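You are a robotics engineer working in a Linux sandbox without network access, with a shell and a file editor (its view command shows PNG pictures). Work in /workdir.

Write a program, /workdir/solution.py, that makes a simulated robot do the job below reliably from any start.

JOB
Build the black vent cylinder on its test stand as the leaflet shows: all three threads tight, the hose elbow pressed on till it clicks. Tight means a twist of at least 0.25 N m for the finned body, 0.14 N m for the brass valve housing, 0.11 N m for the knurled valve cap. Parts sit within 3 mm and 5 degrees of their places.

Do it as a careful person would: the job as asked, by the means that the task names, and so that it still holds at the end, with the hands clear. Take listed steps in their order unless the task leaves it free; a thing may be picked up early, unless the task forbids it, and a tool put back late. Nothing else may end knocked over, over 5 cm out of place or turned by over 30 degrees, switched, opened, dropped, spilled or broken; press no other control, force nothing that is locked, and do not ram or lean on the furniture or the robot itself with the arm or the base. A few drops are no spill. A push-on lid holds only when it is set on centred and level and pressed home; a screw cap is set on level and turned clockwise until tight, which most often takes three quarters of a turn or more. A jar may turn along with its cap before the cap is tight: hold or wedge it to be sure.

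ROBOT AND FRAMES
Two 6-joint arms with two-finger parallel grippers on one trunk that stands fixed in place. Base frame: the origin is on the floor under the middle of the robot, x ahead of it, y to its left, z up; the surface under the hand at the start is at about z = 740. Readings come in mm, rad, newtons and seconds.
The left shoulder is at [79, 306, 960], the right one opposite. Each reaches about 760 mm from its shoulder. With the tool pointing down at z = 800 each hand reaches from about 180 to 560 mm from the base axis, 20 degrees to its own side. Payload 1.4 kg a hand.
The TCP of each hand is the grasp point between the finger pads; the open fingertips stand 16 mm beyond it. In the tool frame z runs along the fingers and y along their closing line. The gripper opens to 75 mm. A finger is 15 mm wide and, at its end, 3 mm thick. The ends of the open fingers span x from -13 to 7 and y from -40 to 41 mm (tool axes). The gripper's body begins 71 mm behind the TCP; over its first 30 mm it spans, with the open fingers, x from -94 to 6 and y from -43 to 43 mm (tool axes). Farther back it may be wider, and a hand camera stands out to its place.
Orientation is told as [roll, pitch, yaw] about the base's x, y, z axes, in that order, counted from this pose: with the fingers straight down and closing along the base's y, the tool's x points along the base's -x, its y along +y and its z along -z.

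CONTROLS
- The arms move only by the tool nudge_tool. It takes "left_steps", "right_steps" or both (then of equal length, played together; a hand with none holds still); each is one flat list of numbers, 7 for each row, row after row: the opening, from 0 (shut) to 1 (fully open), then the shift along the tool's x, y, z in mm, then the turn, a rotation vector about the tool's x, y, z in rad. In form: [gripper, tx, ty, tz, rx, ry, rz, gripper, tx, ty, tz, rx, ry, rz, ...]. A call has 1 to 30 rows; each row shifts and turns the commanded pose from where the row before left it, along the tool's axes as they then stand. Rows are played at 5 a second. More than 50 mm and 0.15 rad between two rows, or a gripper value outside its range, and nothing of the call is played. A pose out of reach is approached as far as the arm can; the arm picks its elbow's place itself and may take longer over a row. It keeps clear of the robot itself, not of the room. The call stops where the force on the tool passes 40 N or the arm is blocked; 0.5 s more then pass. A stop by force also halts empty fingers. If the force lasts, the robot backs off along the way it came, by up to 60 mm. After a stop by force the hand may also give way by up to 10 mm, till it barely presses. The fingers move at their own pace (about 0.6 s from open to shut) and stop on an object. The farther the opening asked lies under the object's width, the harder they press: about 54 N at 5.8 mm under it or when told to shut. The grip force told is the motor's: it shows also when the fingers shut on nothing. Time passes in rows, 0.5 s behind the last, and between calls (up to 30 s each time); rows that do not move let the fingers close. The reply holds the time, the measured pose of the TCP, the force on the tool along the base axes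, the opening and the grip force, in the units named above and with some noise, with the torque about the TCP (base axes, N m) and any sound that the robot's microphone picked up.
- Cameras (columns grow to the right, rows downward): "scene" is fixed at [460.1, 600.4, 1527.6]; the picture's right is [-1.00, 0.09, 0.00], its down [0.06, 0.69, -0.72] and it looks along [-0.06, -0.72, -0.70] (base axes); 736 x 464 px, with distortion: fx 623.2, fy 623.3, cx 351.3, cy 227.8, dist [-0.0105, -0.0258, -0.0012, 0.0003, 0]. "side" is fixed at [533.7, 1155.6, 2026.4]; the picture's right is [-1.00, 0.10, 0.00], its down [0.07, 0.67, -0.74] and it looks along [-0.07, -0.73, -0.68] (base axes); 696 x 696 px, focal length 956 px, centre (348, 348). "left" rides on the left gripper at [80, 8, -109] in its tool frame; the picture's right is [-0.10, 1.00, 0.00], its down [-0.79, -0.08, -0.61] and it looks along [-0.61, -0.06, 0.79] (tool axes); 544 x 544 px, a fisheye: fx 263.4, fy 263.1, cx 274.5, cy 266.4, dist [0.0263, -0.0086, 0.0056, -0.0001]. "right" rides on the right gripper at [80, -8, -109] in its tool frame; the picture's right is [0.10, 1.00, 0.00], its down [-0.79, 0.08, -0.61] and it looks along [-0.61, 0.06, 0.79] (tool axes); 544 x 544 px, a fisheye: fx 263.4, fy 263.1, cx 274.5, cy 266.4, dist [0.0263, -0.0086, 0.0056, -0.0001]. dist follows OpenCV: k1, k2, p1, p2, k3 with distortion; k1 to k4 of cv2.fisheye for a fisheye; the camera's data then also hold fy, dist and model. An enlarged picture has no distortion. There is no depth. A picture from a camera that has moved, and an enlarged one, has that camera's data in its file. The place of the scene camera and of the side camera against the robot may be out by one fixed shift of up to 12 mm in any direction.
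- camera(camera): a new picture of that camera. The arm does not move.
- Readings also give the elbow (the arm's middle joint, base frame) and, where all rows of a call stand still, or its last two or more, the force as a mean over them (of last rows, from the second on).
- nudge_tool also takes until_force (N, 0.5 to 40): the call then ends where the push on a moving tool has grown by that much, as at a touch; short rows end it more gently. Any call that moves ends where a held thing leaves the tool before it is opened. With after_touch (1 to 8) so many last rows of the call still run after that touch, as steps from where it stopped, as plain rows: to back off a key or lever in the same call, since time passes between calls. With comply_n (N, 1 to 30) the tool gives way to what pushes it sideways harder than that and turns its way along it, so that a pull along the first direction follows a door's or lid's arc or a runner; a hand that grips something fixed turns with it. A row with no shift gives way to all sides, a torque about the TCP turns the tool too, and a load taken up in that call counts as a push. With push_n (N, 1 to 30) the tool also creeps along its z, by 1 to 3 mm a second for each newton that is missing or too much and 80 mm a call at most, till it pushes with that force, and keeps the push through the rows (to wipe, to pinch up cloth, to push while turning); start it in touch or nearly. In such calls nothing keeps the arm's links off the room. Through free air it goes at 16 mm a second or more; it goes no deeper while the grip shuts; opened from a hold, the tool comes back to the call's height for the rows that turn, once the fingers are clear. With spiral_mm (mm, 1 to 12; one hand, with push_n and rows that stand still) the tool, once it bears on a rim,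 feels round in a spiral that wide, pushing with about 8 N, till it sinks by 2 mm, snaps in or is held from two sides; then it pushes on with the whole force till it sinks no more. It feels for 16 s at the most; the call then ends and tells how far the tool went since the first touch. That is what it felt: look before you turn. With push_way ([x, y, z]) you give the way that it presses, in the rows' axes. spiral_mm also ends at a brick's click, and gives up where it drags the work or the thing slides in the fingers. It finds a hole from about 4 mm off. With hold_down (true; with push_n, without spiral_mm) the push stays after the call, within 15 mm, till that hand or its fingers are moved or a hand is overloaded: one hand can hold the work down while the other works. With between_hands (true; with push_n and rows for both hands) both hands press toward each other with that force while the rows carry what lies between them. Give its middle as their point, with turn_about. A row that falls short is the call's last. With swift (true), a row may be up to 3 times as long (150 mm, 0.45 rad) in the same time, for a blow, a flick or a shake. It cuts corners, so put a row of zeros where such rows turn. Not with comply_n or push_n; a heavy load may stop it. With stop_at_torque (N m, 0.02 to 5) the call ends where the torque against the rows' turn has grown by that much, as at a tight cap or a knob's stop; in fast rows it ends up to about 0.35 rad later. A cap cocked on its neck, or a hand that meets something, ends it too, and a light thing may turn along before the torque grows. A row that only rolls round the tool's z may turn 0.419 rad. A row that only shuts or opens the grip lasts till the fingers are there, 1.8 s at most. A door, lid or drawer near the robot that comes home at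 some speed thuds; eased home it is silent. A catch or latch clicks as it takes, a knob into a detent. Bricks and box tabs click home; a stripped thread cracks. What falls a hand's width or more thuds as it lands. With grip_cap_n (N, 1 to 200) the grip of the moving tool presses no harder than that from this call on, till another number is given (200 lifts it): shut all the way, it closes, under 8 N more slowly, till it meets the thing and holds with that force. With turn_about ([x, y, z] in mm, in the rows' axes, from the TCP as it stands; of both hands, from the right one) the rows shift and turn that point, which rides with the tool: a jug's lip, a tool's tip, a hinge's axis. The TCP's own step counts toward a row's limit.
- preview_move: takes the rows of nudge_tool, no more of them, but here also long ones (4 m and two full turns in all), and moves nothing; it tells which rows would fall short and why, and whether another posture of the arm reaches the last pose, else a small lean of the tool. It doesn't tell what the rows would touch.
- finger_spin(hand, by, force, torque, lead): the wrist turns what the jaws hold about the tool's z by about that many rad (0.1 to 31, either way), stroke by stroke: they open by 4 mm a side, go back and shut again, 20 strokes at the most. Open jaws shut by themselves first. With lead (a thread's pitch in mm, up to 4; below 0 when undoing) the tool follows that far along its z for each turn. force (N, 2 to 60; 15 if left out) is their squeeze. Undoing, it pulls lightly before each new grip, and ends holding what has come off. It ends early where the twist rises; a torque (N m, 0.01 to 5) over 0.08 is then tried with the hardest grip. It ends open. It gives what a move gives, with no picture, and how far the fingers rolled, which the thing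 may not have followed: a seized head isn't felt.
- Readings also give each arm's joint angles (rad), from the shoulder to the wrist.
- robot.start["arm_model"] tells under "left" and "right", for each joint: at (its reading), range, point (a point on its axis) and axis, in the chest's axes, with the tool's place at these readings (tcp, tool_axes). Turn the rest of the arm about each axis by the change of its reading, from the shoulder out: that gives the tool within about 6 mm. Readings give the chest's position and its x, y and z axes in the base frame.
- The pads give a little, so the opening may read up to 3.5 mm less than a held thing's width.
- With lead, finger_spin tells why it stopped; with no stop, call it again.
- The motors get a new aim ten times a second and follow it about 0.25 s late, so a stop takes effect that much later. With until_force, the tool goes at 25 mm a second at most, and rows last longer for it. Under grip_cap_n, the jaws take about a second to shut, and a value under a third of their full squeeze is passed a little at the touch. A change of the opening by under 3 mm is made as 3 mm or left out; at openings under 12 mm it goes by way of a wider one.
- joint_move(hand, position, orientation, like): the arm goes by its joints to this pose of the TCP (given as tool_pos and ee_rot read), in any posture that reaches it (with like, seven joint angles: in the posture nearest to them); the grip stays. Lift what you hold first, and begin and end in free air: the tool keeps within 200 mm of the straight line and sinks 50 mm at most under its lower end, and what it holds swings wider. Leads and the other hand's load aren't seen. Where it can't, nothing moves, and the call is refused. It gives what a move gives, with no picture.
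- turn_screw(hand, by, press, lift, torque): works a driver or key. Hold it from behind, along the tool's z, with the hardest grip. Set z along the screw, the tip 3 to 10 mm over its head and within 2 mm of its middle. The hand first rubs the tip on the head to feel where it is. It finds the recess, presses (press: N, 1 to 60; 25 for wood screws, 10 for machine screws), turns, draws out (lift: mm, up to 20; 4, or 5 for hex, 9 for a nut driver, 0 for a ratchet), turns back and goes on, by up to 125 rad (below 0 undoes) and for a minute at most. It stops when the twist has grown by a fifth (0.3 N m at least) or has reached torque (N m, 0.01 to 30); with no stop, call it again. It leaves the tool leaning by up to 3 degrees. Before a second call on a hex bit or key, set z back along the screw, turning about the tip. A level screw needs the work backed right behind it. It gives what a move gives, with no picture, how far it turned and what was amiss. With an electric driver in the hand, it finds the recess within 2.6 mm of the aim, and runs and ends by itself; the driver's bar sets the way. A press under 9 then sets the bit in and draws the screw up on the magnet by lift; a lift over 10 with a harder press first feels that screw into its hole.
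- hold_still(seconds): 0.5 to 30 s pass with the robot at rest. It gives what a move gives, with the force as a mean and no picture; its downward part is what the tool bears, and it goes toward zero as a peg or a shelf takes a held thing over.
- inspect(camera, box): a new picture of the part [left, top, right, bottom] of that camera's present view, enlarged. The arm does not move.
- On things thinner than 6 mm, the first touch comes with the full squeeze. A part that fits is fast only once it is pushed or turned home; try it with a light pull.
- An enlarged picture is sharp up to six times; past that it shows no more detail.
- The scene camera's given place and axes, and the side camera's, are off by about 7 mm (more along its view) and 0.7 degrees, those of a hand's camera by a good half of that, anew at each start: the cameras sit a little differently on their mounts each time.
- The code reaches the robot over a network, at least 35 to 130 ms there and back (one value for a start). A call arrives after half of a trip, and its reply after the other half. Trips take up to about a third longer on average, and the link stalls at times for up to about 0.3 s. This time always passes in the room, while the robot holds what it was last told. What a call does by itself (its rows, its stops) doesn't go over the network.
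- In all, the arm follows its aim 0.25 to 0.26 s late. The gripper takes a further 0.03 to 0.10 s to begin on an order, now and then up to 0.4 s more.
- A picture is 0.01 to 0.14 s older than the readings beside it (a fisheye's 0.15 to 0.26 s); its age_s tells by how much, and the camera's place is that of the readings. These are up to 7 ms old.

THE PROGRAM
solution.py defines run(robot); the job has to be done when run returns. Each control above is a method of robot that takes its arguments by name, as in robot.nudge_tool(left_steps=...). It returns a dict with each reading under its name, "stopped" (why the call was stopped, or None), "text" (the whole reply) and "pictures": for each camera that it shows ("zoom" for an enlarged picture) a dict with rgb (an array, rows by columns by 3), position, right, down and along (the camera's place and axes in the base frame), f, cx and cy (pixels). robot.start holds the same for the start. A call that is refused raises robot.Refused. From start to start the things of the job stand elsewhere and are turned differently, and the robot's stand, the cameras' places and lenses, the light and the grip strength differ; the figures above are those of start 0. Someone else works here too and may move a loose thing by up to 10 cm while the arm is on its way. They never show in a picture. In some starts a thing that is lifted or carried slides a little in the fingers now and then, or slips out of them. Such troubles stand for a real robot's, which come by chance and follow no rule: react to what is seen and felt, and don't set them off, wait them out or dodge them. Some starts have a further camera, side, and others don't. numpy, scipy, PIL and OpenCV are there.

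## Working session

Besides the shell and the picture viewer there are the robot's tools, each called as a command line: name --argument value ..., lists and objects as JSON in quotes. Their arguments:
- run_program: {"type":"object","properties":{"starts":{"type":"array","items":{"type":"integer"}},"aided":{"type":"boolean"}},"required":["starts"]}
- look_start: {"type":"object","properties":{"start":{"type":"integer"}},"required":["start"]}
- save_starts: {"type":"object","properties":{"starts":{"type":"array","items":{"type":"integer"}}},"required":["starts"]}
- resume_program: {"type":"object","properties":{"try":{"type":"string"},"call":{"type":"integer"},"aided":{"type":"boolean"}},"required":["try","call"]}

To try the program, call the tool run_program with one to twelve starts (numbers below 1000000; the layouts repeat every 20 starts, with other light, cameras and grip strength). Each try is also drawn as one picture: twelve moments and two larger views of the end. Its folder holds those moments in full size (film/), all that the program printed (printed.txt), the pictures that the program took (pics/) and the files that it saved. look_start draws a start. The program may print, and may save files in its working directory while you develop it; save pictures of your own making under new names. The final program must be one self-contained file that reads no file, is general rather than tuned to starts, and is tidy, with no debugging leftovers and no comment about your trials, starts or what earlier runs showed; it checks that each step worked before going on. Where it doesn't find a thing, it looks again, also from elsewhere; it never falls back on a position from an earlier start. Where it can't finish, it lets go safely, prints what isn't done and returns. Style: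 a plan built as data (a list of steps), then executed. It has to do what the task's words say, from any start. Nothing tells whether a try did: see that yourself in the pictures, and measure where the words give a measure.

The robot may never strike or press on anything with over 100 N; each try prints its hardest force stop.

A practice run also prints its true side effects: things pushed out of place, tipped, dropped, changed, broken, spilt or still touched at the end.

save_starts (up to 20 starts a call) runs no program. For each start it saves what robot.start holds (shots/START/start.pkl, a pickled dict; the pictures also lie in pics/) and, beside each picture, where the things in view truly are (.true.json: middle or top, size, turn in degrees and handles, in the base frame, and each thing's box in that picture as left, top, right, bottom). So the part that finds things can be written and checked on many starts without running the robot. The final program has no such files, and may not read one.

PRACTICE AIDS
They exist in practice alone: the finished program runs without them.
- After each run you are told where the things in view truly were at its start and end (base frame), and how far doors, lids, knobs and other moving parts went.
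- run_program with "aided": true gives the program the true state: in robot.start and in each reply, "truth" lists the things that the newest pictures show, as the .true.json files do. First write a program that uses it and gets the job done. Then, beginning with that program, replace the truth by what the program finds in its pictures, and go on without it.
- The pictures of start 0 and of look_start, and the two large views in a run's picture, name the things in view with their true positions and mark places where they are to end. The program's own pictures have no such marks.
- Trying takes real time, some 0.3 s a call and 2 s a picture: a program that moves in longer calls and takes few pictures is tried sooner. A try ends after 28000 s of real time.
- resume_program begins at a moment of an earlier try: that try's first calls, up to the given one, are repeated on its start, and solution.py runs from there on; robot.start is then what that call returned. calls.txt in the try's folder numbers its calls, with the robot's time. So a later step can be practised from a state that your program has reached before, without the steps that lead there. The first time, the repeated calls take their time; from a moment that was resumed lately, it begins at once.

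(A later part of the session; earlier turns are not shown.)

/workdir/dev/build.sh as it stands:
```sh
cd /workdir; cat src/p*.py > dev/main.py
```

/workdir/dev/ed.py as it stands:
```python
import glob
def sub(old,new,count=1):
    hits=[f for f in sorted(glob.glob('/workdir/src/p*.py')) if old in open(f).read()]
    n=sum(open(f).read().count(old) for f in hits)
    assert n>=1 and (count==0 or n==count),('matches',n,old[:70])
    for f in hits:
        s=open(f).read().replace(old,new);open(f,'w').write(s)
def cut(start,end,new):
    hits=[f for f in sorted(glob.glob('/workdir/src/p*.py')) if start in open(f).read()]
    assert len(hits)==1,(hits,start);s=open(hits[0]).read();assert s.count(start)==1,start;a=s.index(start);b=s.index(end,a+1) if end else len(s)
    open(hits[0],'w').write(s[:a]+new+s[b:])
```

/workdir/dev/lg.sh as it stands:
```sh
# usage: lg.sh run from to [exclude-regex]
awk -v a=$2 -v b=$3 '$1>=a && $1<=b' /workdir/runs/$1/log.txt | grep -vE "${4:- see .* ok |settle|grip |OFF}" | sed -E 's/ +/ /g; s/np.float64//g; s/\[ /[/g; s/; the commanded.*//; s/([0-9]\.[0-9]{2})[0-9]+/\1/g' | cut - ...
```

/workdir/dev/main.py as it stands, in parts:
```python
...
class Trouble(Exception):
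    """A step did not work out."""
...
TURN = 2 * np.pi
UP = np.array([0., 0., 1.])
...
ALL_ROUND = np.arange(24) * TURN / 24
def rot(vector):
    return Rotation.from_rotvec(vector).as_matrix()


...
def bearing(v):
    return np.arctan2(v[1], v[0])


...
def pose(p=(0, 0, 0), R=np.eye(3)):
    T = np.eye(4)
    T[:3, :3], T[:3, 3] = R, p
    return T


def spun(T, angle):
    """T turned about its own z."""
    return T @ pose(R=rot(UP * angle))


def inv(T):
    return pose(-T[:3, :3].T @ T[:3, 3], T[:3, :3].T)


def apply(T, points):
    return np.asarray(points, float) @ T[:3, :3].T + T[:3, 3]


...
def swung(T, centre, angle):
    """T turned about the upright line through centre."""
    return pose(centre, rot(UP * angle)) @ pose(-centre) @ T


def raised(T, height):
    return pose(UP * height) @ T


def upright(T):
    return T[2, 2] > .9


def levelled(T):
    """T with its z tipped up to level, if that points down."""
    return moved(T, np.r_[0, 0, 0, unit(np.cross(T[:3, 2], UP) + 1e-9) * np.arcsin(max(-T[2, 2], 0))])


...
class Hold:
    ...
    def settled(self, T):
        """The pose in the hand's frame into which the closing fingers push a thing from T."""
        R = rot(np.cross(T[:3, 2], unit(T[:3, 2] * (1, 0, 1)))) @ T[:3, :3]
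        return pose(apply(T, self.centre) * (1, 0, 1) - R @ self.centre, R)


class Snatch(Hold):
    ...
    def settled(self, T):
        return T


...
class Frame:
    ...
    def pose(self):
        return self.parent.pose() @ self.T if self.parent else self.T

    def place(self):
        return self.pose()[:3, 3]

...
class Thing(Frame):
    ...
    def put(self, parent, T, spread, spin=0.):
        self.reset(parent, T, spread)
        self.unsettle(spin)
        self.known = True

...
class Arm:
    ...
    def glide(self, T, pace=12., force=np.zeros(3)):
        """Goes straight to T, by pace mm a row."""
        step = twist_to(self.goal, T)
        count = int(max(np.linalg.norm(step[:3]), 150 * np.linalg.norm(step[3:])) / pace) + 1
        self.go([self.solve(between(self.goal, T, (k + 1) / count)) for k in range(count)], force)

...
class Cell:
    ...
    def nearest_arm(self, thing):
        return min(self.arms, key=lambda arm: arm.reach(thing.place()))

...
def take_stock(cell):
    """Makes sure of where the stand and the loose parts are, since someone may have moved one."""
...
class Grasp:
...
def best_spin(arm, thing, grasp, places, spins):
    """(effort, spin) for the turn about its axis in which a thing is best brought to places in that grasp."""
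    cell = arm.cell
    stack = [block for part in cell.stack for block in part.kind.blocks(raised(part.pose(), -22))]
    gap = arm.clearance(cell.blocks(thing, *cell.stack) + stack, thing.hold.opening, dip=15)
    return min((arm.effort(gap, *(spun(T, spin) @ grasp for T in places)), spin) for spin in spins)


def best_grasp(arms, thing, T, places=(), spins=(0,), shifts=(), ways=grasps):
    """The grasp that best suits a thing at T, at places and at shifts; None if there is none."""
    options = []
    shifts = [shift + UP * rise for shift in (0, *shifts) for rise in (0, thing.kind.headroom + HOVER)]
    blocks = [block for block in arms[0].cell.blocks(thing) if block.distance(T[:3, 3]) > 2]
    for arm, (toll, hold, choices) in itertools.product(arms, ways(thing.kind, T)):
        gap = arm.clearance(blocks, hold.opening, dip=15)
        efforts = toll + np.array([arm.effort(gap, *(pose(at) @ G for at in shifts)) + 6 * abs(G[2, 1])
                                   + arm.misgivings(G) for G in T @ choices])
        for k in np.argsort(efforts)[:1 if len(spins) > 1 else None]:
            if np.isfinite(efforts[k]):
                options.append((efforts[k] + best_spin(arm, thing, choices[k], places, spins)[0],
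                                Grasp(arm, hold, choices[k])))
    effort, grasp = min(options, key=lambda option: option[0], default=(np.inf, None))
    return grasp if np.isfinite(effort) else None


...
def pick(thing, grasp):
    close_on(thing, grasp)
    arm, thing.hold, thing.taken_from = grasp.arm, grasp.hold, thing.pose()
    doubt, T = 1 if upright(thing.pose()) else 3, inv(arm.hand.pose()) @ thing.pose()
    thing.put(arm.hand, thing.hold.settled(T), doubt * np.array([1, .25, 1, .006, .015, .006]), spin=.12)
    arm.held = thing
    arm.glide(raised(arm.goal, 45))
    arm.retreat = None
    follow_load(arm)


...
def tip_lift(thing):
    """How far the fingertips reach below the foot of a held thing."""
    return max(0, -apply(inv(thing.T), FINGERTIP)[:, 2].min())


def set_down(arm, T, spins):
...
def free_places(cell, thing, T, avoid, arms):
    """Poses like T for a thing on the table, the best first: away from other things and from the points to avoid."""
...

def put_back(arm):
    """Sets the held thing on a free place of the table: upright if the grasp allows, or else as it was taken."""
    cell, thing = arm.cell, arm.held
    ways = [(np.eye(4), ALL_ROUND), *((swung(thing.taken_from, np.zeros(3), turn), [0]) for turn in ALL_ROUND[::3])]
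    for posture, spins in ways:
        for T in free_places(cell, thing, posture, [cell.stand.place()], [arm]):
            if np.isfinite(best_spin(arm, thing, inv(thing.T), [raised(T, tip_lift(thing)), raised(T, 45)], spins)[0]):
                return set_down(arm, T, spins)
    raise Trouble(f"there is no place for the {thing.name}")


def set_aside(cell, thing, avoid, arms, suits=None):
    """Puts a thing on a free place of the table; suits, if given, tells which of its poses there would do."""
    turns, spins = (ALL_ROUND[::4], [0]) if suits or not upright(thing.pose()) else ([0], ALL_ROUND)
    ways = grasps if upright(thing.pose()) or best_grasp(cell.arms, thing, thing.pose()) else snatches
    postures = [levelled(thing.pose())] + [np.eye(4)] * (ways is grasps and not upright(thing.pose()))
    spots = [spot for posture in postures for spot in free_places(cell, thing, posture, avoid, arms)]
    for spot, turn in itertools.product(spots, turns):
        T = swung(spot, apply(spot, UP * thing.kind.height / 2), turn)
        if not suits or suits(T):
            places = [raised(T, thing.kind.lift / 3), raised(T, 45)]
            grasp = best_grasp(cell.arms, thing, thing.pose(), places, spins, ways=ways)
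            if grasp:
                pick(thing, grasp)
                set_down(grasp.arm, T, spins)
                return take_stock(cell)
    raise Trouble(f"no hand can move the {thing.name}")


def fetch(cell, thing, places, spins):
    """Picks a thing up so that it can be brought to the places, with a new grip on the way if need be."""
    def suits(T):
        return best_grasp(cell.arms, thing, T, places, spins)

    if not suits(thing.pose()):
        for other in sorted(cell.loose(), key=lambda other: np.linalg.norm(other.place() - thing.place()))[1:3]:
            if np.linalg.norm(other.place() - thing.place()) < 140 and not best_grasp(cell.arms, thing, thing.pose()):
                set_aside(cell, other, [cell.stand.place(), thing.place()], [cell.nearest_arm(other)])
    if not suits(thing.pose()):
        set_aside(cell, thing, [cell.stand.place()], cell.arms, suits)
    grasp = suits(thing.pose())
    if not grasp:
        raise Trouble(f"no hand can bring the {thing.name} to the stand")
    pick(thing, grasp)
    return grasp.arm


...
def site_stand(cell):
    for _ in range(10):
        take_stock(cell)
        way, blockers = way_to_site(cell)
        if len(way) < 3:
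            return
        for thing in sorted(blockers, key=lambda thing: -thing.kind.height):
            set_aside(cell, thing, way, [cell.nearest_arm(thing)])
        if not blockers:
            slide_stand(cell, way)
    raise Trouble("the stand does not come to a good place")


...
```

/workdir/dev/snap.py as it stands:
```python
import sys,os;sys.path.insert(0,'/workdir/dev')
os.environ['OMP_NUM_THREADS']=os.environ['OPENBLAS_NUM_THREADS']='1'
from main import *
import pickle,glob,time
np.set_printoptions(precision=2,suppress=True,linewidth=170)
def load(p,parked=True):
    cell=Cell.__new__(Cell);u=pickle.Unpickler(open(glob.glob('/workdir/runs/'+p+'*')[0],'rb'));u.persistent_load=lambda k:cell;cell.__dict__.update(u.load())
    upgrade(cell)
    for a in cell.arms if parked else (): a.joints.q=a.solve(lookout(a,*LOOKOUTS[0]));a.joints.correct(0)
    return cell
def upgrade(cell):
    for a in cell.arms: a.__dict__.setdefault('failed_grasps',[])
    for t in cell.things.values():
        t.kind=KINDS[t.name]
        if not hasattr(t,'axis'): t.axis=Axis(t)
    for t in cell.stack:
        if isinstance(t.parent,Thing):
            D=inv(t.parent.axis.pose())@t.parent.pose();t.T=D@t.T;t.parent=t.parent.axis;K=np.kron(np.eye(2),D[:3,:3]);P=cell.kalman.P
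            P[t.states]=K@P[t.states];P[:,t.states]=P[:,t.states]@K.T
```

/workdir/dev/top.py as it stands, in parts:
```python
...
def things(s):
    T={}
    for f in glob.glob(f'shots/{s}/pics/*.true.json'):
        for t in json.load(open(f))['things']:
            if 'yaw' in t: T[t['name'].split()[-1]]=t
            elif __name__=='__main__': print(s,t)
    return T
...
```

```bash
cd /workdir; grep -H "has left the fingers" runs/*/printed.txt | sed -E 's/printed.txt:.*the ([a-z]+) has left.*/ \1/' | sort | uniq -c; sh dev/lg.sh 046_start409 458 535 "XXX" | grep -E "suppose|FIND" | head -40
```

```text
 470 390 < suppose body scene [509.2 244. 768.8] [-1. 0. 0.] 0.58
 472 390 < suppose body scene [511. 707.6 768.8] [-1. 0. 0.] 0.00
 473 390 < suppose body scene [380.8 -47.5 768.8] [0. 1. 0.] 0.00
 477 390 < suppose body scene [406.1 248.4 768.8] [1. 0. 0.] 0.49
 478 390 < suppose body scene [242.5 652.9 768.8] [-0.5 0.9 0. ] 0.00
 481 390 < suppose body side [280.6 -459.8 768.8] [-1. 0. 0.] 0.00
 483 390 < suppose body side [174.1 -462.4 768.8] [1. 0. 0.] 0.00
 483 390 < suppose body side [836.4 -728. 768.8] [0.9 0.5 0. ] 0.00
 483 390 < suppose body side [481.5 -430.2 768.8] [-0. -1. 0.] 0.00
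 483 390 < suppose body side [496.5 -191.2 768.8] [0.5 -0.9 0. ] 0.00
 484 390 < suppose body left [750.9 -587.2 768.8] [0.5 -0.9 0. ] 0.00
 485 390 < suppose body left [400.4 236.9 768.8] [1. 0.3 0. ] 0.00
 485 390 < suppose body left [839. 378.6 768.8] [1. 0.3 0. ] 0.00
 485 390 < suppose body left [901. -573.6 768.8] [-0.9 -0.5 0. ] 0.00
 486 390 < suppose body left [429.1 614.6 768.8] [1. 0. 0.] 0.00
 488 390 < suppose body right [378.6 -44.3 768.8] [0.5 0.9 0. ] 0.00
 489 390 < suppose body right [666.9 -598.9 768.8] [-0.7 -0.7 0. ] 0.00
 490 390 < suppose body right [669.3 -610.6 768.8] [1. 0. 0.] 0.00
 491 390 < suppose body right [338.9 51.5 768.8] [0.7 -0.7 0. ] 0.00
 491 390 < suppose body right [817.7 -623.1 768.8] [-0. -1. 0.] 0.00
 494 390 < suppose_seated body 0.00
 495 390 < suppose body scene [380.5 -60.3 781.8] [0. 1. 0.] 0.00
 498 390 < suppose body scene [244.3 -39.8 781.8] [1. 0. 0.] 0.00
 502 390 < suppose body scene [440.4 -117. 845.6] [-1. -0.3 0. ] 0.00
 503 390 < suppose body scene [474.6 -312. 780.8] [0. 1. 0.] 0.00
 507 390 < suppose body scene [334. -146.5 845.6] [1. 0.3 0. ] 0.00
 507 390 < suppose body side [485.9 -160.7 780.8] [0.5 -0.9 0. ] 0.00
 508 390 < suppose body side [359.8 65.5 845.6] [-0.3 -1. 0. ] 0.00
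 512 390 < suppose body side [453.1 -42. 845.6] [-1. -0.3 0. ] 0.00
 516 390 < suppose body side [282.9 69.1 845.6] [1. 0.3 0. ] 0.00
 520 390 < suppose body side [356.2 -37.2 781.8] [1. 0.3 0. ] 0.00
 521 390 < suppose body left [362.2 95.6 845.6] [-1. -0.3 0. ] 0.00
 522 390 < suppose body left [256.9 63.6 845.6] [1. 0.3 0. ] 0.00
 522 390 < suppose body left [213.4 -86.7 781.8] [0.9 0.5 0. ] 0.00
 523 390 < suppose body left [372.5 -17. 781.8] [0.5 -0.9 0. ] 0.00
 524 390 < suppose body left [362.4 -0.7 781.8] [-0.3 -1. 0. ] 0.00
 527 390 < suppose body right [283.2 -22.9 845.6] [0.7 -0.7 0. ] 0.00
 527 390 < suppose body right [373. -43.4 781.8] [-1. 0.3 0. ] 0.00
 529 390 < suppose body right [397.8 -182.3 780.8] [-0. -1. 0.] 0.00
 530 390 < suppose body right [373.6 -45.6 781.8] [0.3 1. 0. ] 0.00
```

```bash
cd /workdir; sh dev/lg.sh 046_start409 693 935 | head -120
```

```text
 693 585 see body scene NO q=0.18 sh=1.00 d2=4 w2=2 [8.4 1.2 6.2 -0.4 1.2 -0.5] err [238. 405.8 4.9]
 693 585 < suppose body left [621.3 658.2 768.8] [1. 0. 0.] 0.00
 693 585 < suppose body left [249. 241.9 768.8] [0.7 -0.7 0. ] 0.00
 693 585 FIND body True [394.4 242.8 769.3] [1. 0.1 0. ] err [11.5 2.7 0.8] cpu 15.2
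 693 585 >> close_on ('left', 'body', 'lean 1.56 r 350 w 58')
 712 623 < pick [88. 0.1 9. ] lean 89.3 roll -0.4 w 57.4 meant [88. -0. 8.7]
 720 637 see body scene NO q=0.36 sh=0.92 d2=8 w2=2 [3.2 0.5 -0.1 0. 0.6 0.9] err [4.4 -1.3 -2.5]
 721 637 see body side NO q=0.36 sh=0.84 d2=2 w2=1 [0.6 0.9 0.6 0.2 -1.2 -1.2] err [4.4 -1.3 -2.5]
 723 637 < watch [5.4 4.9 103.2] tilt [-0.7 -0. ] guide [-0. -0.1] in hand [88.3 0.1 10.2] lean 89.4 roll -0.2 w 57.4
 735 646 see body scene NO q=0.38 sh=0.91 d2=7 w2=3 [0. -1.4 -3. -0.2 0. 0.5] err [7.5 1. -0.6]
 736 646 see body side NO q=0.37 sh=0.95 d2=8 w2=2 [0.8 -0.4 -0.8 -1.2 0.2 -0.3] err [7.5 1. -0.6]
 738 646 < watch [1.6 2.3 82.2] tilt [0.4 0.1] guide [-0. -0.1] in hand [88.5 0.1 10.4] lean 89.9 roll -0.2 w 57.4
 751 657 see body scene NO q=0.39 sh=0.92 d2=7 w2=4 [-0.2 -0.8 -3.6 -0.4 0.9 0.6] err [9. 1.4 -1. ]
 752 657 see body side NO q=0.39 sh=0.92 d2=8 w2=2 [0.7 -1.2 0.4 -0.5 -1.2 -0.7] err [9. 1.4 -1. ]
 754 657 < watch [0.1 1.2 81.2] tilt [0.5 0.3] guide [-0. -0.1] in hand [88.6 0.1 10.3] lean 90.2 roll -0.1 w 57.4
 762 662 see body scene NO q=0.37 sh=0.91 d2=7 w2=3 [0.5 -1.1 -2.3 -0.3 1.1 0.2] err [8.4 1.8 -0.9]
 763 662 see body side NO q=0.38 sh=0.94 d2=9 w2=2 [0.5 -1.3 0. -0.4 -1.1 -0.3] err [8.4 1.8 -0.9]
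 765 662 < watch [0.6 1.9 81.3] tilt [0.3 -0. ] guide [-0. -0.1] in hand [88.7 0.1 10.4] lean 90.3 roll -0.1 w 57.4
 773 668 see body scene NO q=0.39 sh=0.92 d2=9 w2=3 [0.3 -0.7 -2.8 -0.6 0.6 -0.4] err [9.1 1.6 -1. ]
 774 668 see body side NO q=0.37 sh=0.94 d2=10 w2=2 [0.6 -0.9 -0.2 -0.5 -1.2 -0.2] err [9.1 1.6 -1. ]
 776 668 < watch [1. 0.4 75.5] tilt [-0.1 0.1] guide [-0. -0.1] in hand [88.9 0.1 10.4] lean 90.4 roll -0.0 w 57.4
 786 675 see body scene NO q=0.38 sh=0.91 d2=8 w2=4 [0.3 -0.5 -3.6 -0.7 0.8 -0.2] err [8.5 1.1 -0.5]
 787 675 see body side NO q=0.37 sh=0.90 d2=30 w2=5 [1.2 2.3 0.7 0.7 1. 0.8] err [8.5 1.1 -0.5]
 789 675 < watch [1. 1. 75.1] tilt [-0. -0.] guide [-0. -0.1] in hand [89. 0.1 10.3] lean 90.6 roll -0.0 w 57.4
 800 684 see body scene NO q=0.39 sh=0.92 d2=10 w2=5 [0.4 -0.5 -3.8 -0.7 0.6 -0.6] err [9.2 1.8 -1. ]
 801 684 see body side NO q=0.40 sh=0.84 d2=45 w2=6 [0.2 2.2 0.6 1.6 -0.4 0.5] err [9.2 1.8 -1. ]
 803 684 < watch [1.1 0.7 75.6] tilt [-0.1 0.1] guide [-0. -0.1] in hand [89. 0.1 10.5] lean 90.6 roll 0.0 w 57.4
 804 688 < press ((2.5), 0.0) [-0.4 1.3 74. ] tilt [-0. -0.1] F [-0.6 1.9 -2.6]
 805 688 < press ((2.5), 0) [-0.3 1.3 72.3] tilt [0.1 -0.2] F [0.1 1.4 -2.6]
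 806 690 < press ((2.5), 0) [0.2 -0.9 72.6] tilt [-0. 0.1] F [1. -0.8 -2.8]
 807 691 < press ((2.5), 2.0) [0.9 0.1 72.2] tilt [-0.2 0.1] F [-0.1 -1.2 -0.6]
 808 692 < press ((2.5), 4.0) [0.6 -0. 72. ] tilt [-0.3 0. ] F [0.1 -0.4 0.4]
 809 693 < press ((2.5), 6.0) [1. 0.4 72. ] tilt [-0.3 -0. ] F [0. -0.8 2.7]
 810 697 < wiggle (6.0,) [0.5 -0.5 72. ] tilt [-0.2 0.1] F [0.9 0.2 1.6]
 815 698 see body scene NO q=0.38 sh=0.92 d2=16 w2=3 [0.7 -2.2 -1.6 -0.6 0.8 -0.1] err [8.4 -0. -1.8]
 816 698 see body side NO q=0.34 sh=0.97 d2=7 w2=1 [0.2 -1.2 -0.5 -0.4 -0.5 -0. ] err [8.4 -0. -1.8]
 818 698 < watch [0.6 -0.2 72.2] tilt [-0.3 0.1] guide [-0. -0.1] in hand [88.9 0.1 10.5] lean 90.6 roll 0.0 w 57.4
 819 702 < press ((2.5), 6.0) [0.4 -1.2 72.1] tilt [-0.2 0.1] F [0.8 -1.6 0.8]
 820 706 < wiggle (6.0,) [0.2 -1.5 72. ] tilt [0. 0.2] F [-0.4 0.5 2.8]
 825 707 see body scene NO q=0.40 sh=0.92 d2=15 w2=5 [-0.1 -2.7 -2.3 0. -0.4 -0.8] err [8.2 1.2 -1.3]
 826 707 see body side NO q=0.38 sh=0.89 d2=4 w2=1 [0.1 0.8 0.7 0.4 0. 0.3] err [8.2 1.2 -1.3]
 828 707 < watch [0.4 -0.8 72. ] tilt [0.1 0.3] guide [0. -0.1] in hand [88.9 0.1 10.3] lean 90.6 roll 0.1 w 57.4
 829 710 < press ((2.5), 6.0) [0.3 -1.2 72.1] tilt [-0.1 0.3] F [-0.5 -1.1 1.5]
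 840 717 see body scene NO q=0.39 sh=0.92 d2=6 w2=4 [0.6 -1.3 -3.3 0. 0.8 -0.2] err [8.3 1.5 -0.9]
 841 717 see body side NO q=0.37 sh=0.92 d2=11 w2=2 [-0.1 -0.9 0.1 -0.8 -1.4 -0.1] err [8.3 1.5 -0.9]
 843 717 < watch [0.8 1.4 82.9] tilt [0. -0.] guide [0. -0.2] in hand [88.9 0.1 10.4] lean 90.6 roll 0.0 w 57.4
 851 722 see body side NO q=0.40 sh=0.84 d2=24 w2=3 [0.5 1.9 0.3 0.9 -0.1 0.2] err [8.4 1.6 0.3]
 853 722 < watch [-0.4 -0.7 73.4] tilt [-0.2 -0.2] guide [0. -0.1] in hand [89. 0.1 10.4] lean 90.4 roll 0.0 w 57.4
 854 725 < press ((2.5), 0.0) [0. -0.2 72.4] tilt [-0.3 0.2] F [0.2 0.3 -5. ]
 855 726 < press ((2.5), 0) [-0. -0.3 72.3] tilt [-0.3 0.2] F [-0.3 0.5 -3.9]
 856 727 < press ((2.5), 2.0) [0.4 -0.4 72.2] tilt [-0.2 0.2] F [0.3 -0.6 -2.3]
 857 728 < press ((2.5), 4.0) [0.6 -0.3 71.9] tilt [-0.1 0.2] F [-0.3 1.9 -0.7]
 858 730 < press ((2.5), 6.0) [0.6 0. 71.8] tilt [-0.1 0.1] F [0.2 0.1 1.9]
 859 734 < wiggle (6.0,) [0.9 0.1 71.8] tilt [-0.2 0.2] F [-1.3 -0.8 1.8]
 864 735 see body scene NO q=0.40 sh=0.92 d2=14 w2=4 [-1. -1.8 -2.8 -0.1 -0.2 -0. ] err [9. 1.7 -1.4]
 865 735 see body side NO q=0.39 sh=0.83 d2=28 w2=6 [5.1 0.5 1.4 0.9 0.4 0.2] err [9. 1.7 -1.4]
 867 735 < watch [1. 0.3 71.6] tilt [-0.2 0.2] guide [0. -0.1] in hand [89.4 0.1 10.3] lean 90.4 roll 0.1 w 57.4
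 868 738 < press ((2.5), 6.0) [0.1 -0.9 71.5] tilt [-0. 0.] F [-1.8 1.8 3.1]
 869 742 < wiggle (6.0,) [0.8 -0.9 71.6] tilt [0.2 -0. ] F [-1.1 0.6 3.2]
 874 743 see body scene NO q=0.36 sh=1.00 d2=14 w2=3 [0. -2.7 0.1 0. 0.6 0.5] err [8. 1.4 -1.6]
 875 743 see body side NO q=0.39 sh=0.88 d2=4 w2=2 [0.6 0.3 1.2 1. 0.6 0.2] err [8. 1.4 -1.6]
 877 743 < watch [1.1 -0.7 71.6] tilt [0.2 -0. ] guide [0. -0.1] in hand [89.7 0.1 10.4] lean 90.3 roll 0.0 w 57.4
 878 746 < press ((2.5), 6.0) [1.2 -0.7 71.3] tilt [-0.1 0.2] F [1.8 -0.7 1.7]
 891 755 see body scene NO q=0.32 sh=1.00 d2=9 w2=1 [-0.5 -1.2 -0.9 -0.4 0.2 -0. ] err [9.1 1.6 -1.4]
 892 755 see body side NO q=0.40 sh=0.92 d2=20 w2=3 [0.8 -1.5 -0.1 -0.9 -0.8 -0.2] err [9.1 1.6 -1.4]
 894 755 < watch [-1. 0.9 81.3] tilt [0.5 0.2] guide [0. -0.1] in hand [89.2 0.1 9.8] lean 90.8 roll 0.0 w 57.4
 902 760 see body side NO q=0.40 sh=0.85 d2=25 w2=3 [0.3 2.3 0.3 0.5 -0.3 0.2] err [8.3 2.2 -0.6]
 904 760 < watch [0.4 -0.7 74.4] tilt [-0.2 0.4] guide [0. -0.1] in hand [89. 0. 10.] lean 90.7 roll 0.1 w 57.4
 905 763 < press ((2.5), 0.0) [0.2 0.6 72.1] tilt [0.1 -0.1] F [-1.6 1.2 -1.9]
 906 764 < press ((2.5), 0) [0.7 -0.2 72.1] tilt [-0.2 0.2] F [-0.4 1.7 -0.8]
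 907 765 < press ((2.5), 2.0) [0.5 -0.4 72.5] tilt [-0.3 0. ] F [-0.4 0.3 -1.6]
 908 766 < press ((2.5), 4.0) [0.9 0.1 72.4] tilt [-0.3 -0.1] F [1.3 -0.9 1.4]
 909 767 < press ((2.5), 6.0) [0.4 -0.3 72.1] tilt [-0.3 0.1] F [-0.8 1.2 0.7]
 910 771 < wiggle (6.0,) [1.2 0.6 72.3] tilt [-0.3 0.2] F [0.4 0. 2.2]
 915 772 see body scene NO q=0.40 sh=0.92 d2=9 w2=4 [-0.6 -1.1 -3.3 -0.2 0.1 0. ] err [9.4 2.3 -0.9]
 916 772 see body side NO q=0.39 sh=0.84 d2=34 w2=7 [5.3 0.7 1.2 1. 0.6 0.5] err [9.4 2.3 -0.9]
 918 772 < watch [1. 0.3 72.2] tilt [-0.2 0.2] guide [0. -0.1] in hand [89. 0. 9.9] lean 90.8 roll 0.1 w 57.4
 919 776 < press ((2.5), 6.0) [1. 0.2 72.3] tilt [-0.2 0.2] F [0.2 -1.2 2. ]
 920 780 < wiggle (6.0,) [0.8 -0. 72.2] tilt [-0.2 0.2] F [-0.5 -0.2 2.4]
 925 781 see body scene NO q=0.40 sh=0.92 d2=10 w2=4 [-0.2 -1.4 -3. -0.2 0. -0.1] err [8.9 1.7 -0.9]
 926 781 see body side NO q=0.38 sh=0.84 d2=32 w2=6 [4.5 0.7 1. 1. 0.4 0.5] err [8.9 1.7 -0.9]
 928 781 < watch [-0.1 -1.2 72.2] tilt [-0.1 0.3] guide [0. -0.1] in hand [89. 0. 9.6] lean 90.9 roll 0.1 w 57.4
 929 784 < press ((2.5), 6.0) [0.5 -0.3 72.2] tilt [-0.1 0.3] F [-0.1 0.1 2.3]
 929 784 TROUBLE in mount the body does not go onto the sleeve
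 929 784 >> recover 
 934 796 >> put_back 
 934 796 >> set_down 
```

```bash
cd /workdir; grep -H "was stopped" runs/*/printed.txt | sed -E 's/runs\///; s/\/printed.txt//' | cut -c1-200 | grep -v "force" | sort | uniq -c; ls -d runs/* | wc -l
```

```text
      1 034_start15:press the hose elbow on till it clicks: the right arm was stopped: stopped in row 3 (right hand): the arm was blocked; the commanded pose is now the measured one
      1 034_start3:lay the washer over the stud: the right arm was stopped: stopped in row 2 (right hand): the held thing left the tool; the commanded pose is now the measured one
      1 034_start3:slide the sleeve over the pipe: the right arm was stopped: stopped in row 7 (right hand): the held thing left the tool; the commanded pose is now the measured one
      2 034_start4:bring the stand within reach of both hands: the right arm was stopped: stopped in row 4 (right hand): the arm was blocked; the commanded pose is now the measured one
      1 040_start44:bring the stand within reach of both hands: the right arm was stopped: stopped in row 2 (right hand): the arm was blocked; the commanded pose is now the measured one
      1 041_start55:screw on the finned body: the left arm was stopped: stopped in row 7 (left hand): the held thing left the tool; the commanded pose is now the measured one
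      1 043_start118:slide the sleeve over the pipe: the left arm was stopped: stopped in row 6 (left hand): the held thing left the tool; the commanded pose is now the measured one
      1 044_start316:bring the stand within reach of both hands and slide the sleeve over its pipe: the left arm was stopped: stopped in row 7 (left hand): the held thing left the tool; the commanded pose is 
      1 044_start316:lay the washer over the stud: the left arm was stopped: stopped in row 19 (left hand): the held thing left the tool; the commanded pose is now the measured one
      1 044_start316:lay the washer over the stud: the right arm was stopped: stopped in row 21 (right hand): the held thing left the tool; the commanded pose is now the measured one
      1 044_start319:bring the stand within reach of both hands and slide the sleeve over its pipe: the right arm was stopped: stopped in row 7 (right hand): the held thing left the tool; the commanded pose i
      1 044_start320:bring the stand within reach of both hands and slide the sleeve over its pipe: the left arm was stopped: stopped in row 5 (left hand): the held thing left the tool; the commanded pose is 
      1 045_start105:screw on the knurled cap: the left arm was stopped: stopped in row 5 (left hand): the held thing left the tool; the commanded pose is now the measured one
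      1 045_start105:screw on the knurled cap: the left arm was stopped: stopped in row 6 (left hand): the held thing left the tool; the commanded pose is now the measured one
      2 045_start404:bring the stand within reach of both hands and slide the sleeve over its pipe: the right arm was stopped: stopped in row 2 (right hand): the arm was blocked; the commanded pose is now the
      1 045_start411:bring the stand within reach of both hands and slide the sleeve over its pipe: the left arm was stopped: stopped in row 9 (left hand): the held thing left the tool; the commanded pose is 
141
```

```bash
cd /workdir; for s in 407 414; do echo == $s; grep -E ">>|TROUBLE|DROP|lies|FIND|< pick" runs/046_start$s/log.txt | awk 'f||/DROP body/{f=1;print}' | sed -E 's/ +/ /g' | cut -c1-150 | head -24; done; sh dev/lg.sh 046_start403 569 760 " see |settle|grip |OFF|suppose" | head -40
```

```text
== 407
 499 422 DROP body moving
 503 427 lies ([332.0, 263.0, 769.0], [733.0, 805.0])
 503 427 TROUBLE in mount dev drop
 503 427 >> recover 
 505 432 >> mount body cpu 58
 516 433 FIND body True [398.7 250.1 769. ] [-1. 0.1 -0. ] err [ 5.4 -8.8 -0.1] cpu 5.0
 516 433 >> set_aside body
 516 433 >> close_on ('left', 'body', 'lean 1.77 r 351 w 58')
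 535 460 < pick [-88.7 -0.1 -9.3] lean -101.7 roll -0.1 w 55.8 meant [-88.2 -0. -9.8]
 535 460 >> set_down 
 565 486 >> close_on ('left', 'body', 'lean 0.64 r 283 w 58')
 583 508 < pick [-51. -1. 90.2] lean -31.7 roll 0.7 w 56.1 meant [-46.9 -26.3 79.5]
 583 508 TROUBLE in mount the left arm has no free way
 583 508 >> recover 
 585 515 >> put_back 
 585 515 >> set_down 
 603 536 >> mount body cpu 70
 612 542 >> close_on ('left', 'body', 'lean 0.30 r 317 w 58')
 636 569 < pick [26.3 0.1 96.6] lean 17.1 roll -0.1 w 55.8 meant [26.1 -0. 95.6]
 692 608 >> screw body cpu 77
== 414
 528 396 DROP body travel [460.5 274.4 818.6]
 531 398 lies ([368.0, 289.0, 769.0], [734.0, 805.0])
 531 398 TROUBLE in mount dev drop
 531 398 >> recover 
 533 403 >> mount body cpu 60
 557 405 FIND body True [428.9 279.3 769.1] [-1. 0.1 -0. ] err [-0. -1.4 -0.6] cpu 13.6
 557 405 >> close_on ('left', 'body', 'lean 0.73 r 381 w 58')
 579 442 < pick [-47.6 0.3 77.1] lean -29.7 roll -0.2 w 56.2 meant [-54.1 26.3 74.4]
 579 442 TROUBLE in mount the left arm has no free way
 579 442 >> recover 
 581 450 >> put_back 
 581 450 >> set_down 
 603 474 >> mount body cpu 80
 612 482 >> close_on ('left', 'body', 'lean 0.30 r 443 w 58')
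 631 504 < pick [25.9 -0. 94.2] lean 17.1 roll 0.1 w 56.2 meant [26.1 -0. 95.6]
 694 545 >> screw body cpu 87
 569 437 FIND body True [722.1 206.9 771.9] [-0.7 0.7 -0. ] err [5.8 -3.6 -0.1] cpu 8.4
 569 437 >> set_aside body
 569 437 >> close_on ('left', 'body', 'lean 0.68 r 668 w 58')
 575 456 TROUBLE in close_on the body is no longer where it was
 575 456 TROUBLE in pick the body is no longer where it was
 575 456 TROUBLE in set_aside the body is no longer where it was
 575 456 TROUBLE in mount the body is no longer where it was
 575 456 >> recover 
 580 468 >> mount body cpu 112
 671 469 FIND body True [725.1 207.9 767.8] [-0.8 0.6 -0. ] err [6.3 -5.4 -1.4] cpu 41.1
 671 469 >> set_aside body
 671 469 >> close_on ('left', 'body', 'lean 0.87 r 670 w 58')
 692 543 < pick [-68.5 0.1 63.5] lean -49.9 roll -0.1 w 57.1 meant [-69.2 0. 65.2]
 692 543 >> set_down 
 722 569 TROUBLE in mount no hand can bring the body to the stand
 722 569 >> recover 
 723 573 >> mount body cpu 159
 730 573 >> set_aside body
 730 573 >> close_on ('left', 'body', 'lean 0.64 r 634 w 58')
 755 605 < pick [-43.3 0.3 91.6] lean -26.7 roll -0.1 w 56.2 meant [-47. -26.3 79.5]
 755 605 >> set_down 
 755 605 TROUBLE in set_down the left arm has no free way
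 755 605 TROUBLE in set_aside the left arm has no free way
 755 605 TROUBLE in mount the left arm has no free way
 755 605 >> recover 
 757 612 >> put_back 
 757 612 TROUBLE in put_back there is no place for the body
 757 612 TROUBLE in recover there is no place for the body
 757 612 >> recover 
 758 615 >> put_back 
 758 615 TROUBLE in put_back there is no place for the body
 758 615 TROUBLE in recover there is no place for the body
 758 615 >> recover 
 759 617 >> put_back 
 759 617 TROUBLE in put_back there is no place for the body
 759 617 TROUBLE in recover there is no place for the body
 759 617 >> recover 
 760 619 >> put_back 
 760 619 TROUBLE in put_back there is no place for the body
 760 619 TROUBLE in recover there is no place for the body
```

View /workdir/runs/046_start403/film.png

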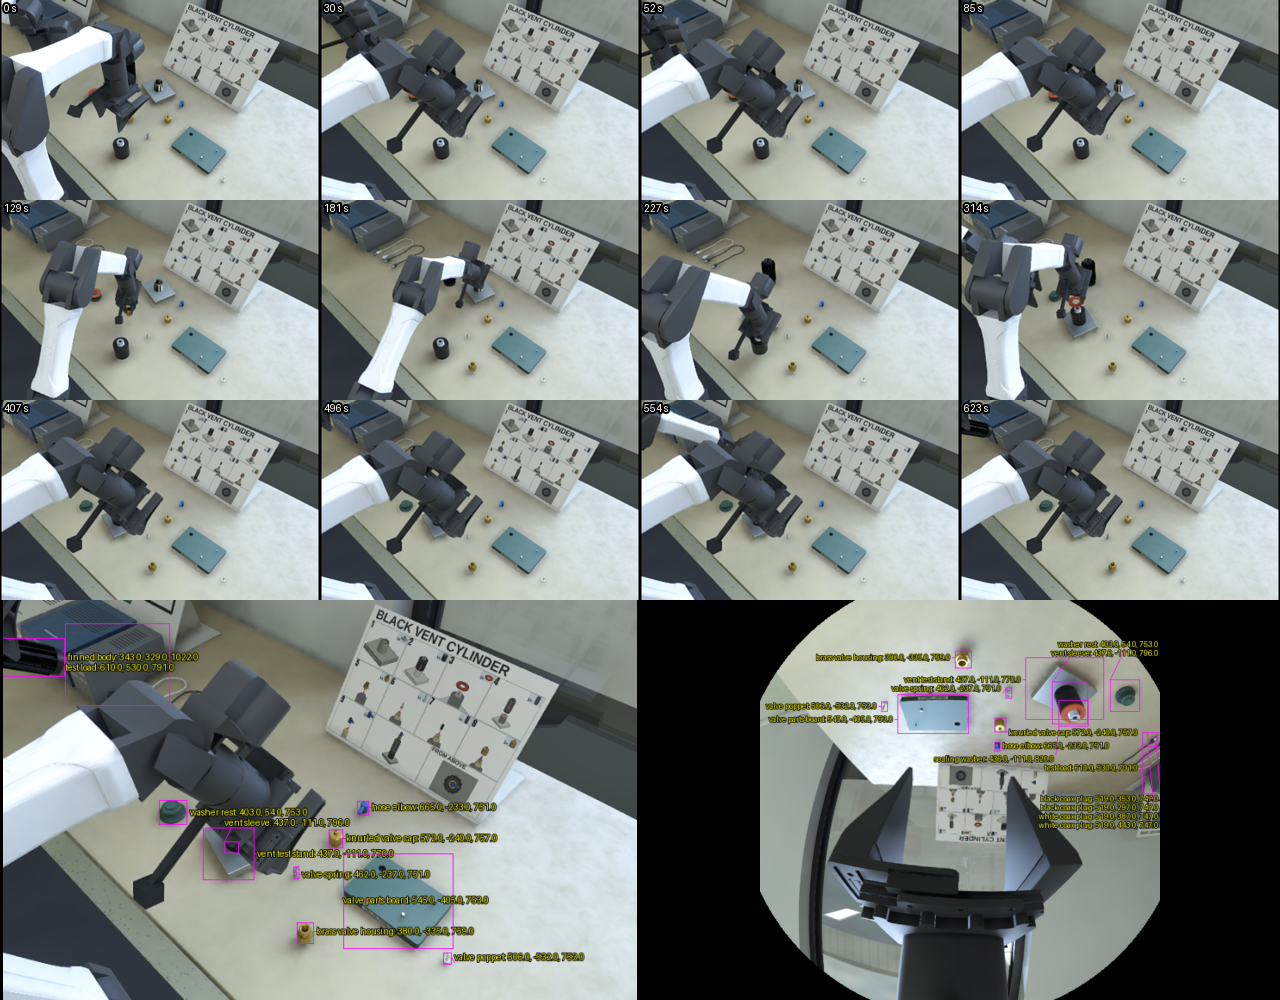

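```bash
cd /workdir/dev; python - <<'EOF'
from ed import *
sub('''                options.append((efforts[k] + best_spin(arm, thing, choices[k], places, spins)[0],
                                Grasp(arm, hold, choices[k])))
''','''                carrying, _ = best_spin(arm, thing, inv(hold.settled(inv(choices[k]))), places, spins)
                options.append((efforts[k] + carrying, Grasp(arm, hold, choices[k])))
''')
sub('''    arm, thing.hold, thing.taken_from = grasp.arm, grasp.hold, thing.pose()
''','''    arm, thing.hold = grasp.arm, grasp.hold
''')
sub('''    arm.held = thing
    arm.glide(raised(arm.goal, 45))
''','''    arm.held, thing.taken_from = thing, thing.pose()
    arm.glide(raised(arm.goal, 45))
''')
cut('def put_back(arm):','def fetch(','''def put_back(arm):
    """Sets the held thing on a free place, upright if the grasp allows, or at worst where it was taken."""
    cell, thing = arm.cell, arm.held
    ways = [(np.eye(4), ALL_ROUND), *((swung(thing.taken_from, np.zeros(3), turn), [0]) for turn in ALL_ROUND[::3])]
    spots = [(T, spins) for posture, spins in ways
             for T in free_places(cell, thing, posture, [cell.stand.place()], [arm])]
    for T, spins in spots:
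        if np.isfinite(best_spin(arm, thing, inv(thing.T), [raised(T, tip_lift(thing)), raised(T, 45)], spins)[0]):
            return set_down(arm, T, spins)
    return set_down(arm, thing.taken_from, [0])


def set_aside(cell, thing, avoid, arms, suits=None):
    """Puts a thing on a free place, and tells whether it could; suits, if given, tells which poses would do."""
    turns, spins = (ALL_ROUND[::4], [0]) if suits or not upright(thing.pose()) else ([0], ALL_ROUND)
    ways = grasps if upright(thing.pose()) or best_grasp(cell.arms, thing, thing.pose()) else snatches
    spots = free_places(cell, thing, levelled(thing.pose()), avoid, arms)
    if ways is grasps and not upright(thing.pose()):
        spots += free_places(cell, thing, np.eye(4), avoid, arms)
    for spot, turn in itertools.product(spots, turns):
        T = swung(spot, apply(spot, UP * thing.kind.height / 2), turn)
        if not suits or suits(T):
            places = [raised(T, thing.kind.lift / 3), raised(T, 45)]
            grasp = best_grasp(cell.arms, thing, thing.pose(), places, spins, ways=ways)
            if grasp:
                pick(thing, grasp)
                set_down(grasp.arm, T, spins)
                take_stock(cell)
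                return True
    return False


''')
sub('''            set_aside(cell, thing, way, [cell.nearest_arm(thing)])
''','''            if not set_aside(cell, thing, way, [cell.nearest_arm(thing)]):
                raise Trouble(f"no hand can move the {thing.name}")
''')
EOF
sh build.sh; cd ..; awk 'length>120' src/*.py; ls runs/046_start401/*.pkl runs/046_start403/*.pkl; cat > tmp/a401.py <<'EOF'
import sys;sys.path.insert(0,'/workdir/dev')
from snap import *
import main
class Done(Exception): pass
def fakepick(thing,g):
    print('PICK',thing.name,g.arm.name,type(g.hold).__name__,(thing.pose()@g.T)[:3,2]);fakepick.t=thing
    if sys._getframe(1).f_code.co_name=='fetch': raise Done
def fakeset(arm,T,spins):
    print('SET',T[:3,3],T[:3,2]);fakepick.t.put(None,T,(1,1,1,.01,.01,.01),spin=.1)
main.pick=fakepick;main.set_down=fakeset;main.take_stock=lambda c:None
def lay(cell,n,p,ax):
    cell.things[n].put(None,pose(p,rot(UP*bearing(ax))@rot([0,TURN/4,0])),(1,1,1,.01,.01,.01),spin=.1)
def go(cell,n,g,zs,turn):
    guide=cell.things[g]
    places=[guide.axis.pose() @ spun(pose(UP * z), -a) for z, a in ((zs[0], 0), (zs[1], 0), (zs[1], turn))]
    t=time.time()
    try: fetch(cell,cell.things[n],places,ALL_ROUND)
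    except Done: print('ok')
    except Trouble as e: print('TROUBLE',e)
    print('time',time.time()-t)
cell=load('045_start401/step03');lay(cell,'body',(604.8,-191.9,768.7),(-42,-48));go(cell,'body','sleeve',(97,69),1.)
cell=load('046_start401/step01');lay(cell,'sleeve',(480.5,-10.7,766.9),(-.9,-.4));lay(cell,'spring',(385.7,-77.2,745.2),(-1,-.3));go(cell,'sleeve','stand',(85,22.5),0)
cell=load('046_start403/step03');lay(cell,'body',(725.1,207.9,767.8),(-.8,.6));go(cell,'body','sleeve',(97,69),1.)
EOF
python tmp/a401.py
```

```text
runs/046_start401/step00_0.pkl
runs/046_start401/step01_219.pkl
runs/046_start403/step00_0.pkl
runs/046_start403/step01_161.pkl
runs/046_start403/step02_358.pkl
runs/046_start403/step03_449.pkl
PICK body right Hold [ 0.47  0.54 -0.7 ]
SET [360. -40. 740.] [0. 0. 1.]
PICK body right Hold [ 0.21  0.21 -0.96]
ok
time 4.83005166053772
PICK spring right Hold [ 0.19  0.06 -0.98]
SET [ 511.02 -296.7   744.9 ] [-0.96 -0.29  0.  ]
PICK sleeve right Snatch [ 0.34  0.34 -0.88]
SET [392.9  -25.38 766.75] [-0.91 -0.41  0.  ]
PICK sleeve left Hold [ 0.36  0.16 -0.92]
ok
time 5.067596673965454
PICK body left Hold [ 0.67 -0.5  -0.54]
SET [ 689.2 -176.9  768.8] [-0.8  0.6  0. ]
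PICK body right Hold [ 0.4  -0.4  -0.83]
ok
time 2.7626688480377197
```

```bash
cd /workdir; sh dev/lg.sh 046_start409 466 478 "XXX" | head -20;  sh dev/lg.sh 046_start409 564 580 "XXX" | tail -14; sh dev/lg.sh 046_start409 671 693 "XXX" | head -24; cat dev/mont.py; ls runs/046_start409 | grep -E "^s0(46[6-9]|47[0-7]|57[5-9]|67[2-9]|68[0-5])"
```

```text
 467 390 see body scene ok q=0.68 sh=1.00 d2=5 w2=2 [1.5 -6.6 -3.2 0.5 2. -3.6] err [5.4 -0.8 0.7]
 468 390 see body side NO q=0.32 sh=1.00 d2=6 w2=2 [-3. 1.8 -1.7 1.7 0.1 0.9] err [5.4 -0.8 0.7]
 469 390 see body left NO q=0.32 sh=1.00 d2=10 w2=4 [8.2 -2.2 1.1 -1. 2.5 2.6] err [5.4 -0.8 0.7]
 470 390 see body right ok q=0.65 sh=0.48 d2=2 w2=2 [-1. -1.9 -0.3 0.9 3.3 4.8] err [5.4 -0.7 -0.4]
 470 390 < suppose body scene [509.2 244. 768.8] [-1. 0. 0.] 0.58
 471 390 see body scene ok q=0.62 sh=1.00 d2=2 w2=1 [-0.4 8.6 -12.1 0.1 1. 0.5] err [3.6 449.2 0.5]
 472 390 see body left NO q=0.35 sh=1.00 d2=6 w2=2 [6.4 -1.9 5. -0.6 2. 3.2] err [3.6 449.2 0.5]
 472 390 < suppose body scene [511. 707.6 768.8] [-1. 0. 0.] 0.00
 473 390 see body scene NO q=0.30 sh=0.49 d2=1 w2=0 [0.7 1.2 1. -4.5 0.4 0.6] err [-63.2 -233. -0.2]
 473 390 < suppose body scene [380.8 -47.5 768.8] [0. 1. 0.] 0.00
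 474 390 see body scene ok q=0.58 sh=1.00 d2=2 w2=1 [-2.5 3.1 -2.1 0.7 2. -3.5] err [20.7 -1.2 3.3]
 475 390 see body side NO q=0.31 sh=1.00 d2=11 w2=3 [3. 1.7 0.1 1.6 -0.4 -0.8] err [20.7 -1.2 3.3]
 476 390 see body left NO q=0.35 sh=1.00 d2=10 w2=3 [6.2 -5. 1.3 1.8 -0.2 -1.2] err [20.7 -1.2 3.3]
 477 390 see body right ok q=0.56 sh=0.65 d2=21 w2=7 [9.6 -9.9 -0.2 0.5 -0.5 -2.8] err [20. 7.4 -4. ]
 477 390 < suppose body scene [406.1 248.4 768.8] [1. 0. 0.] 0.49
 478 390 see body scene NO q=0.36 sh=1.00 d2=3 w2=1 [-3.5 4.9 -5.6 -0.7 6.2 4.1] err [-232.2 459.1 -0.2]
 478 390 < suppose body scene [242.5 652.9 768.8] [-0.5 0.9 0. ] 0.00
 574 478 see body right ok q=0.47 sh=1.00 d2=1 w2=0 [2. -1.2 -1.3 -0.8 0.6 0.8] err [5. -0.4 -0.1]
 574 478 < suppose body scene [509.2 244. 768.8] [-1. 0. 0.] 0.50
 575 478 see body scene NO q=0.00 sh=0.00 d2=0 w2=0 [0. 0. 0. 0. 0. 0.] err [-104.9 207.6 -0.2]
 575 478 < suppose body scene [308.3 401.4 768.8] [0.5 0.9 0. ] 0.00
 575 478 < suppose body scene [283.7 254.5 768.8] [0.5 0.9 0. ] 0.00
 576 478 see body scene NO q=0.23 sh=0.44 d2=1 w2=0 [1.9 2.7 -1.7 -3.4 0.2 0.1] err [-63.2 -233. -0.2]
 576 478 < suppose body scene [380.8 -47.5 768.8] [0. 1. 0.] 0.00
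 577 478 < suppose body side [481.8 -589.9 768.8] [0.5 -0.9 0. ] 0.00
 577 478 < suppose body side [833.2 -721.5 768.8] [0.9 0.5 0. ] 0.00
 578 478 see body side ok q=0.60 sh=1.00 d2=0 w2=0 [-1.4 2.9 -3.9 -0. -0.2 0. ] err [-225.5 -817.5 -0.4]
 579 478 see body left ok q=0.69 sh=1.00 d2=22 w2=6 [-4.4 8.4 -3.7 -0.1 -1. -0.1] err [-225.8 -818.1 2.6]
 579 478 < suppose body side [280.5 -575.1 768.8] [-1. 0. 0.] 1.11
 579 478 FIND body True [279.7 -571.4 771.7] [-1. 0. -0.] err [-225.8 -818.1 2.6] cpu 11.7
 579 478 >> close_on ('right', 'body', 'lean 1.17 r 348 w 58')
 675 585 see body scene NO q=0.23 sh=0.37 d2=1 w2=0 [1.7 1.1 2.3 -2.6 0.2 -0. ] err [-63.2 -233. -0.2]
 675 585 < suppose body scene [380.8 -47.5 768.8] [0. 1. 0.] 0.00
 676 585 see body scene ok q=0.68 sh=1.00 d2=5 w2=2 [1.7 -6.5 -3.3 0.5 2. -3.6] err [5.6 -0.9 0.8]
 677 585 see body side NO q=0.31 sh=1.00 d2=3 w2=1 [1. -5.4 2. 0. -0.4 0.8] err [5.6 -0.9 0.8]
 678 585 see body left NO q=0.33 sh=1.00 d2=6 w2=3 [5.4 -0.4 6.8 3.8 -1.9 -4.1] err [5.6 -0.9 0.8]
 678 585 < suppose body scene [509.2 244. 768.8] [-1. 0. 0.] 0.00
 679 585 see body scene ok q=0.66 sh=1.00 d2=1 w2=0 [-0.3 6.3 -12.5 -0. 1.1 0.5] err [3.8 451.7 1.3]
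 680 585 see body left NO q=0.31 sh=1.00 d2=7 w2=2 [-2.3 4.2 -1. -2.9 1.9 2.3] err [3.8 451.7 1.3]
 680 585 < suppose body scene [511. 707.6 768.8] [-1. 0. 0.] 0.00
 681 585 see body scene ok q=0.62 sh=1.00 d2=13 w2=4 [-12.9 4.9 -6.3 1.3 1.3 -3.5] err [11.6 -3.2 4. ]
 682 585 see body side NO q=0.37 sh=1.00 d2=8 w2=3 [-2.1 3. 0.6 -0.4 0.3 -2. ] err [11.6 -3.2 4. ]
 683 585 see body left ok q=0.41 sh=1.00 d2=6 w2=2 [-1.4 1.2 3. 0.5 1.3 -0.9] err [13. -1.6 4.1]
 683 585 < suppose body scene [406.1 248.4 768.8] [1. 0. 0.] 0.59
 684 585 see body scene NO q=0.30 sh=1.00 d2=6 w2=2 [-1.9 -10. 18.8 -3. 2.7 -1.5] err [46.3 26.9 -0.2]
 684 585 < suppose body scene [490.3 212.4 768.8] [0. 1. 0.] 0.00
 685 585 < suppose body side [279.6 18.7 768.8] [-1. 0. 0.] 0.00
 685 585 < suppose body side [280.4 -338.5 768.8] [-1. 0. 0.] 0.00
 686 585 see body side ok q=0.41 sh=1.00 d2=6 w2=2 [0.8 0.4 -0.8 -11.5 2.3 1.1] err [284.5 -949.9 -11.5]
 687 585 see body right NO q=0.16 sh=0.64 d2=18 w2=6 [-18.3 -6.5 25.4 1.9 -2.6 1.8] err [284.5 -949.9 -11.5]
 687 585 < suppose body side [700.8 -648.8 768.8] [0.5 -0.9 0. ] 0.00
 687 585 < suppose body side [174.2 -363.5 768.8] [1. 0. 0.] 0.00
 687 585 < suppose body side [172.9 18.8 768.8] [1. 0. 0.] 0.00
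 688 585 < suppose body left [766. 641.6 768.8] [-0.5 0.9 0. ] 0.00
 689 585 see body left ok q=0.54 sh=1.00 d2=2 w2=1 [5.5 2.8 0.4 -3.5 -5.3 4.6] err [12.7 4.1 4.4]
import sys,cv2,numpy as np
def mont(ims,cols,out,scale=1):
    h=max(i.shape[0] for i in ims);w=max(i.shape[1] for i in ims)
    rows=(len(ims)+cols-1)//cols
    M=np.zeros((rows*h,cols*w,3),np.uint8)
    for k,i in enumerate(ims): M[(k//cols)*h:(k//cols)*h+i.shape[0],(k%cols)*w:(k%cols)*w+i.shape[1]]=i
    if scale!=1: M=cv2.resize(M,None,fx=scale,fy=scale,interpolation=cv2.INTER_AREA if scale<1 else cv2.INTER_CUBIC)
    cv2.imwrite(out,M)
if __name__=='__main__':
    ims=[]
    for f in sys.argv[4:]:
        i=cv2.imread(f); cv2.putText(i,'/'.join(f.split('/')[-3:]),(4,14),0,0.5,(0,255,255),1); ims.append(i)
    mont(ims,int(sys.argv[2]),sys.argv[1],float(sys.argv[3]))
s0467_body_scene_ok.jpg
s0468_body_side_NO.jpg
s0469_body_left_NO.jpg
s0470_body_right_ok.jpg
s0471_body_scene_ok.jpg
s0472_body_left_NO.jpg
s0473_body_scene_NO.jpg
s0474_body_scene_ok.jpg
s0475_body_side_NO.jpg
s0476_body_left_NO.jpg
s0477_body_right_ok.jpg
s0575_body_scene_NO.jpg
s0576_body_scene_NO.jpg
s0578_body_side_ok.jpg
s0579_body_left_ok.jpg
s0675_body_scene_NO.jpg
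s0676_body_scene_ok.jpg
s0677_body_side_NO.jpg
s0678_body_left_NO.jpg
s0679_body_scene_ok.jpg
s0680_body_left_NO.jpg
s0681_body_scene_ok.jpg
s0682_body_side_NO.jpg
s0683_body_left_ok.jpg
s0684_body_scene_NO.jpg
```

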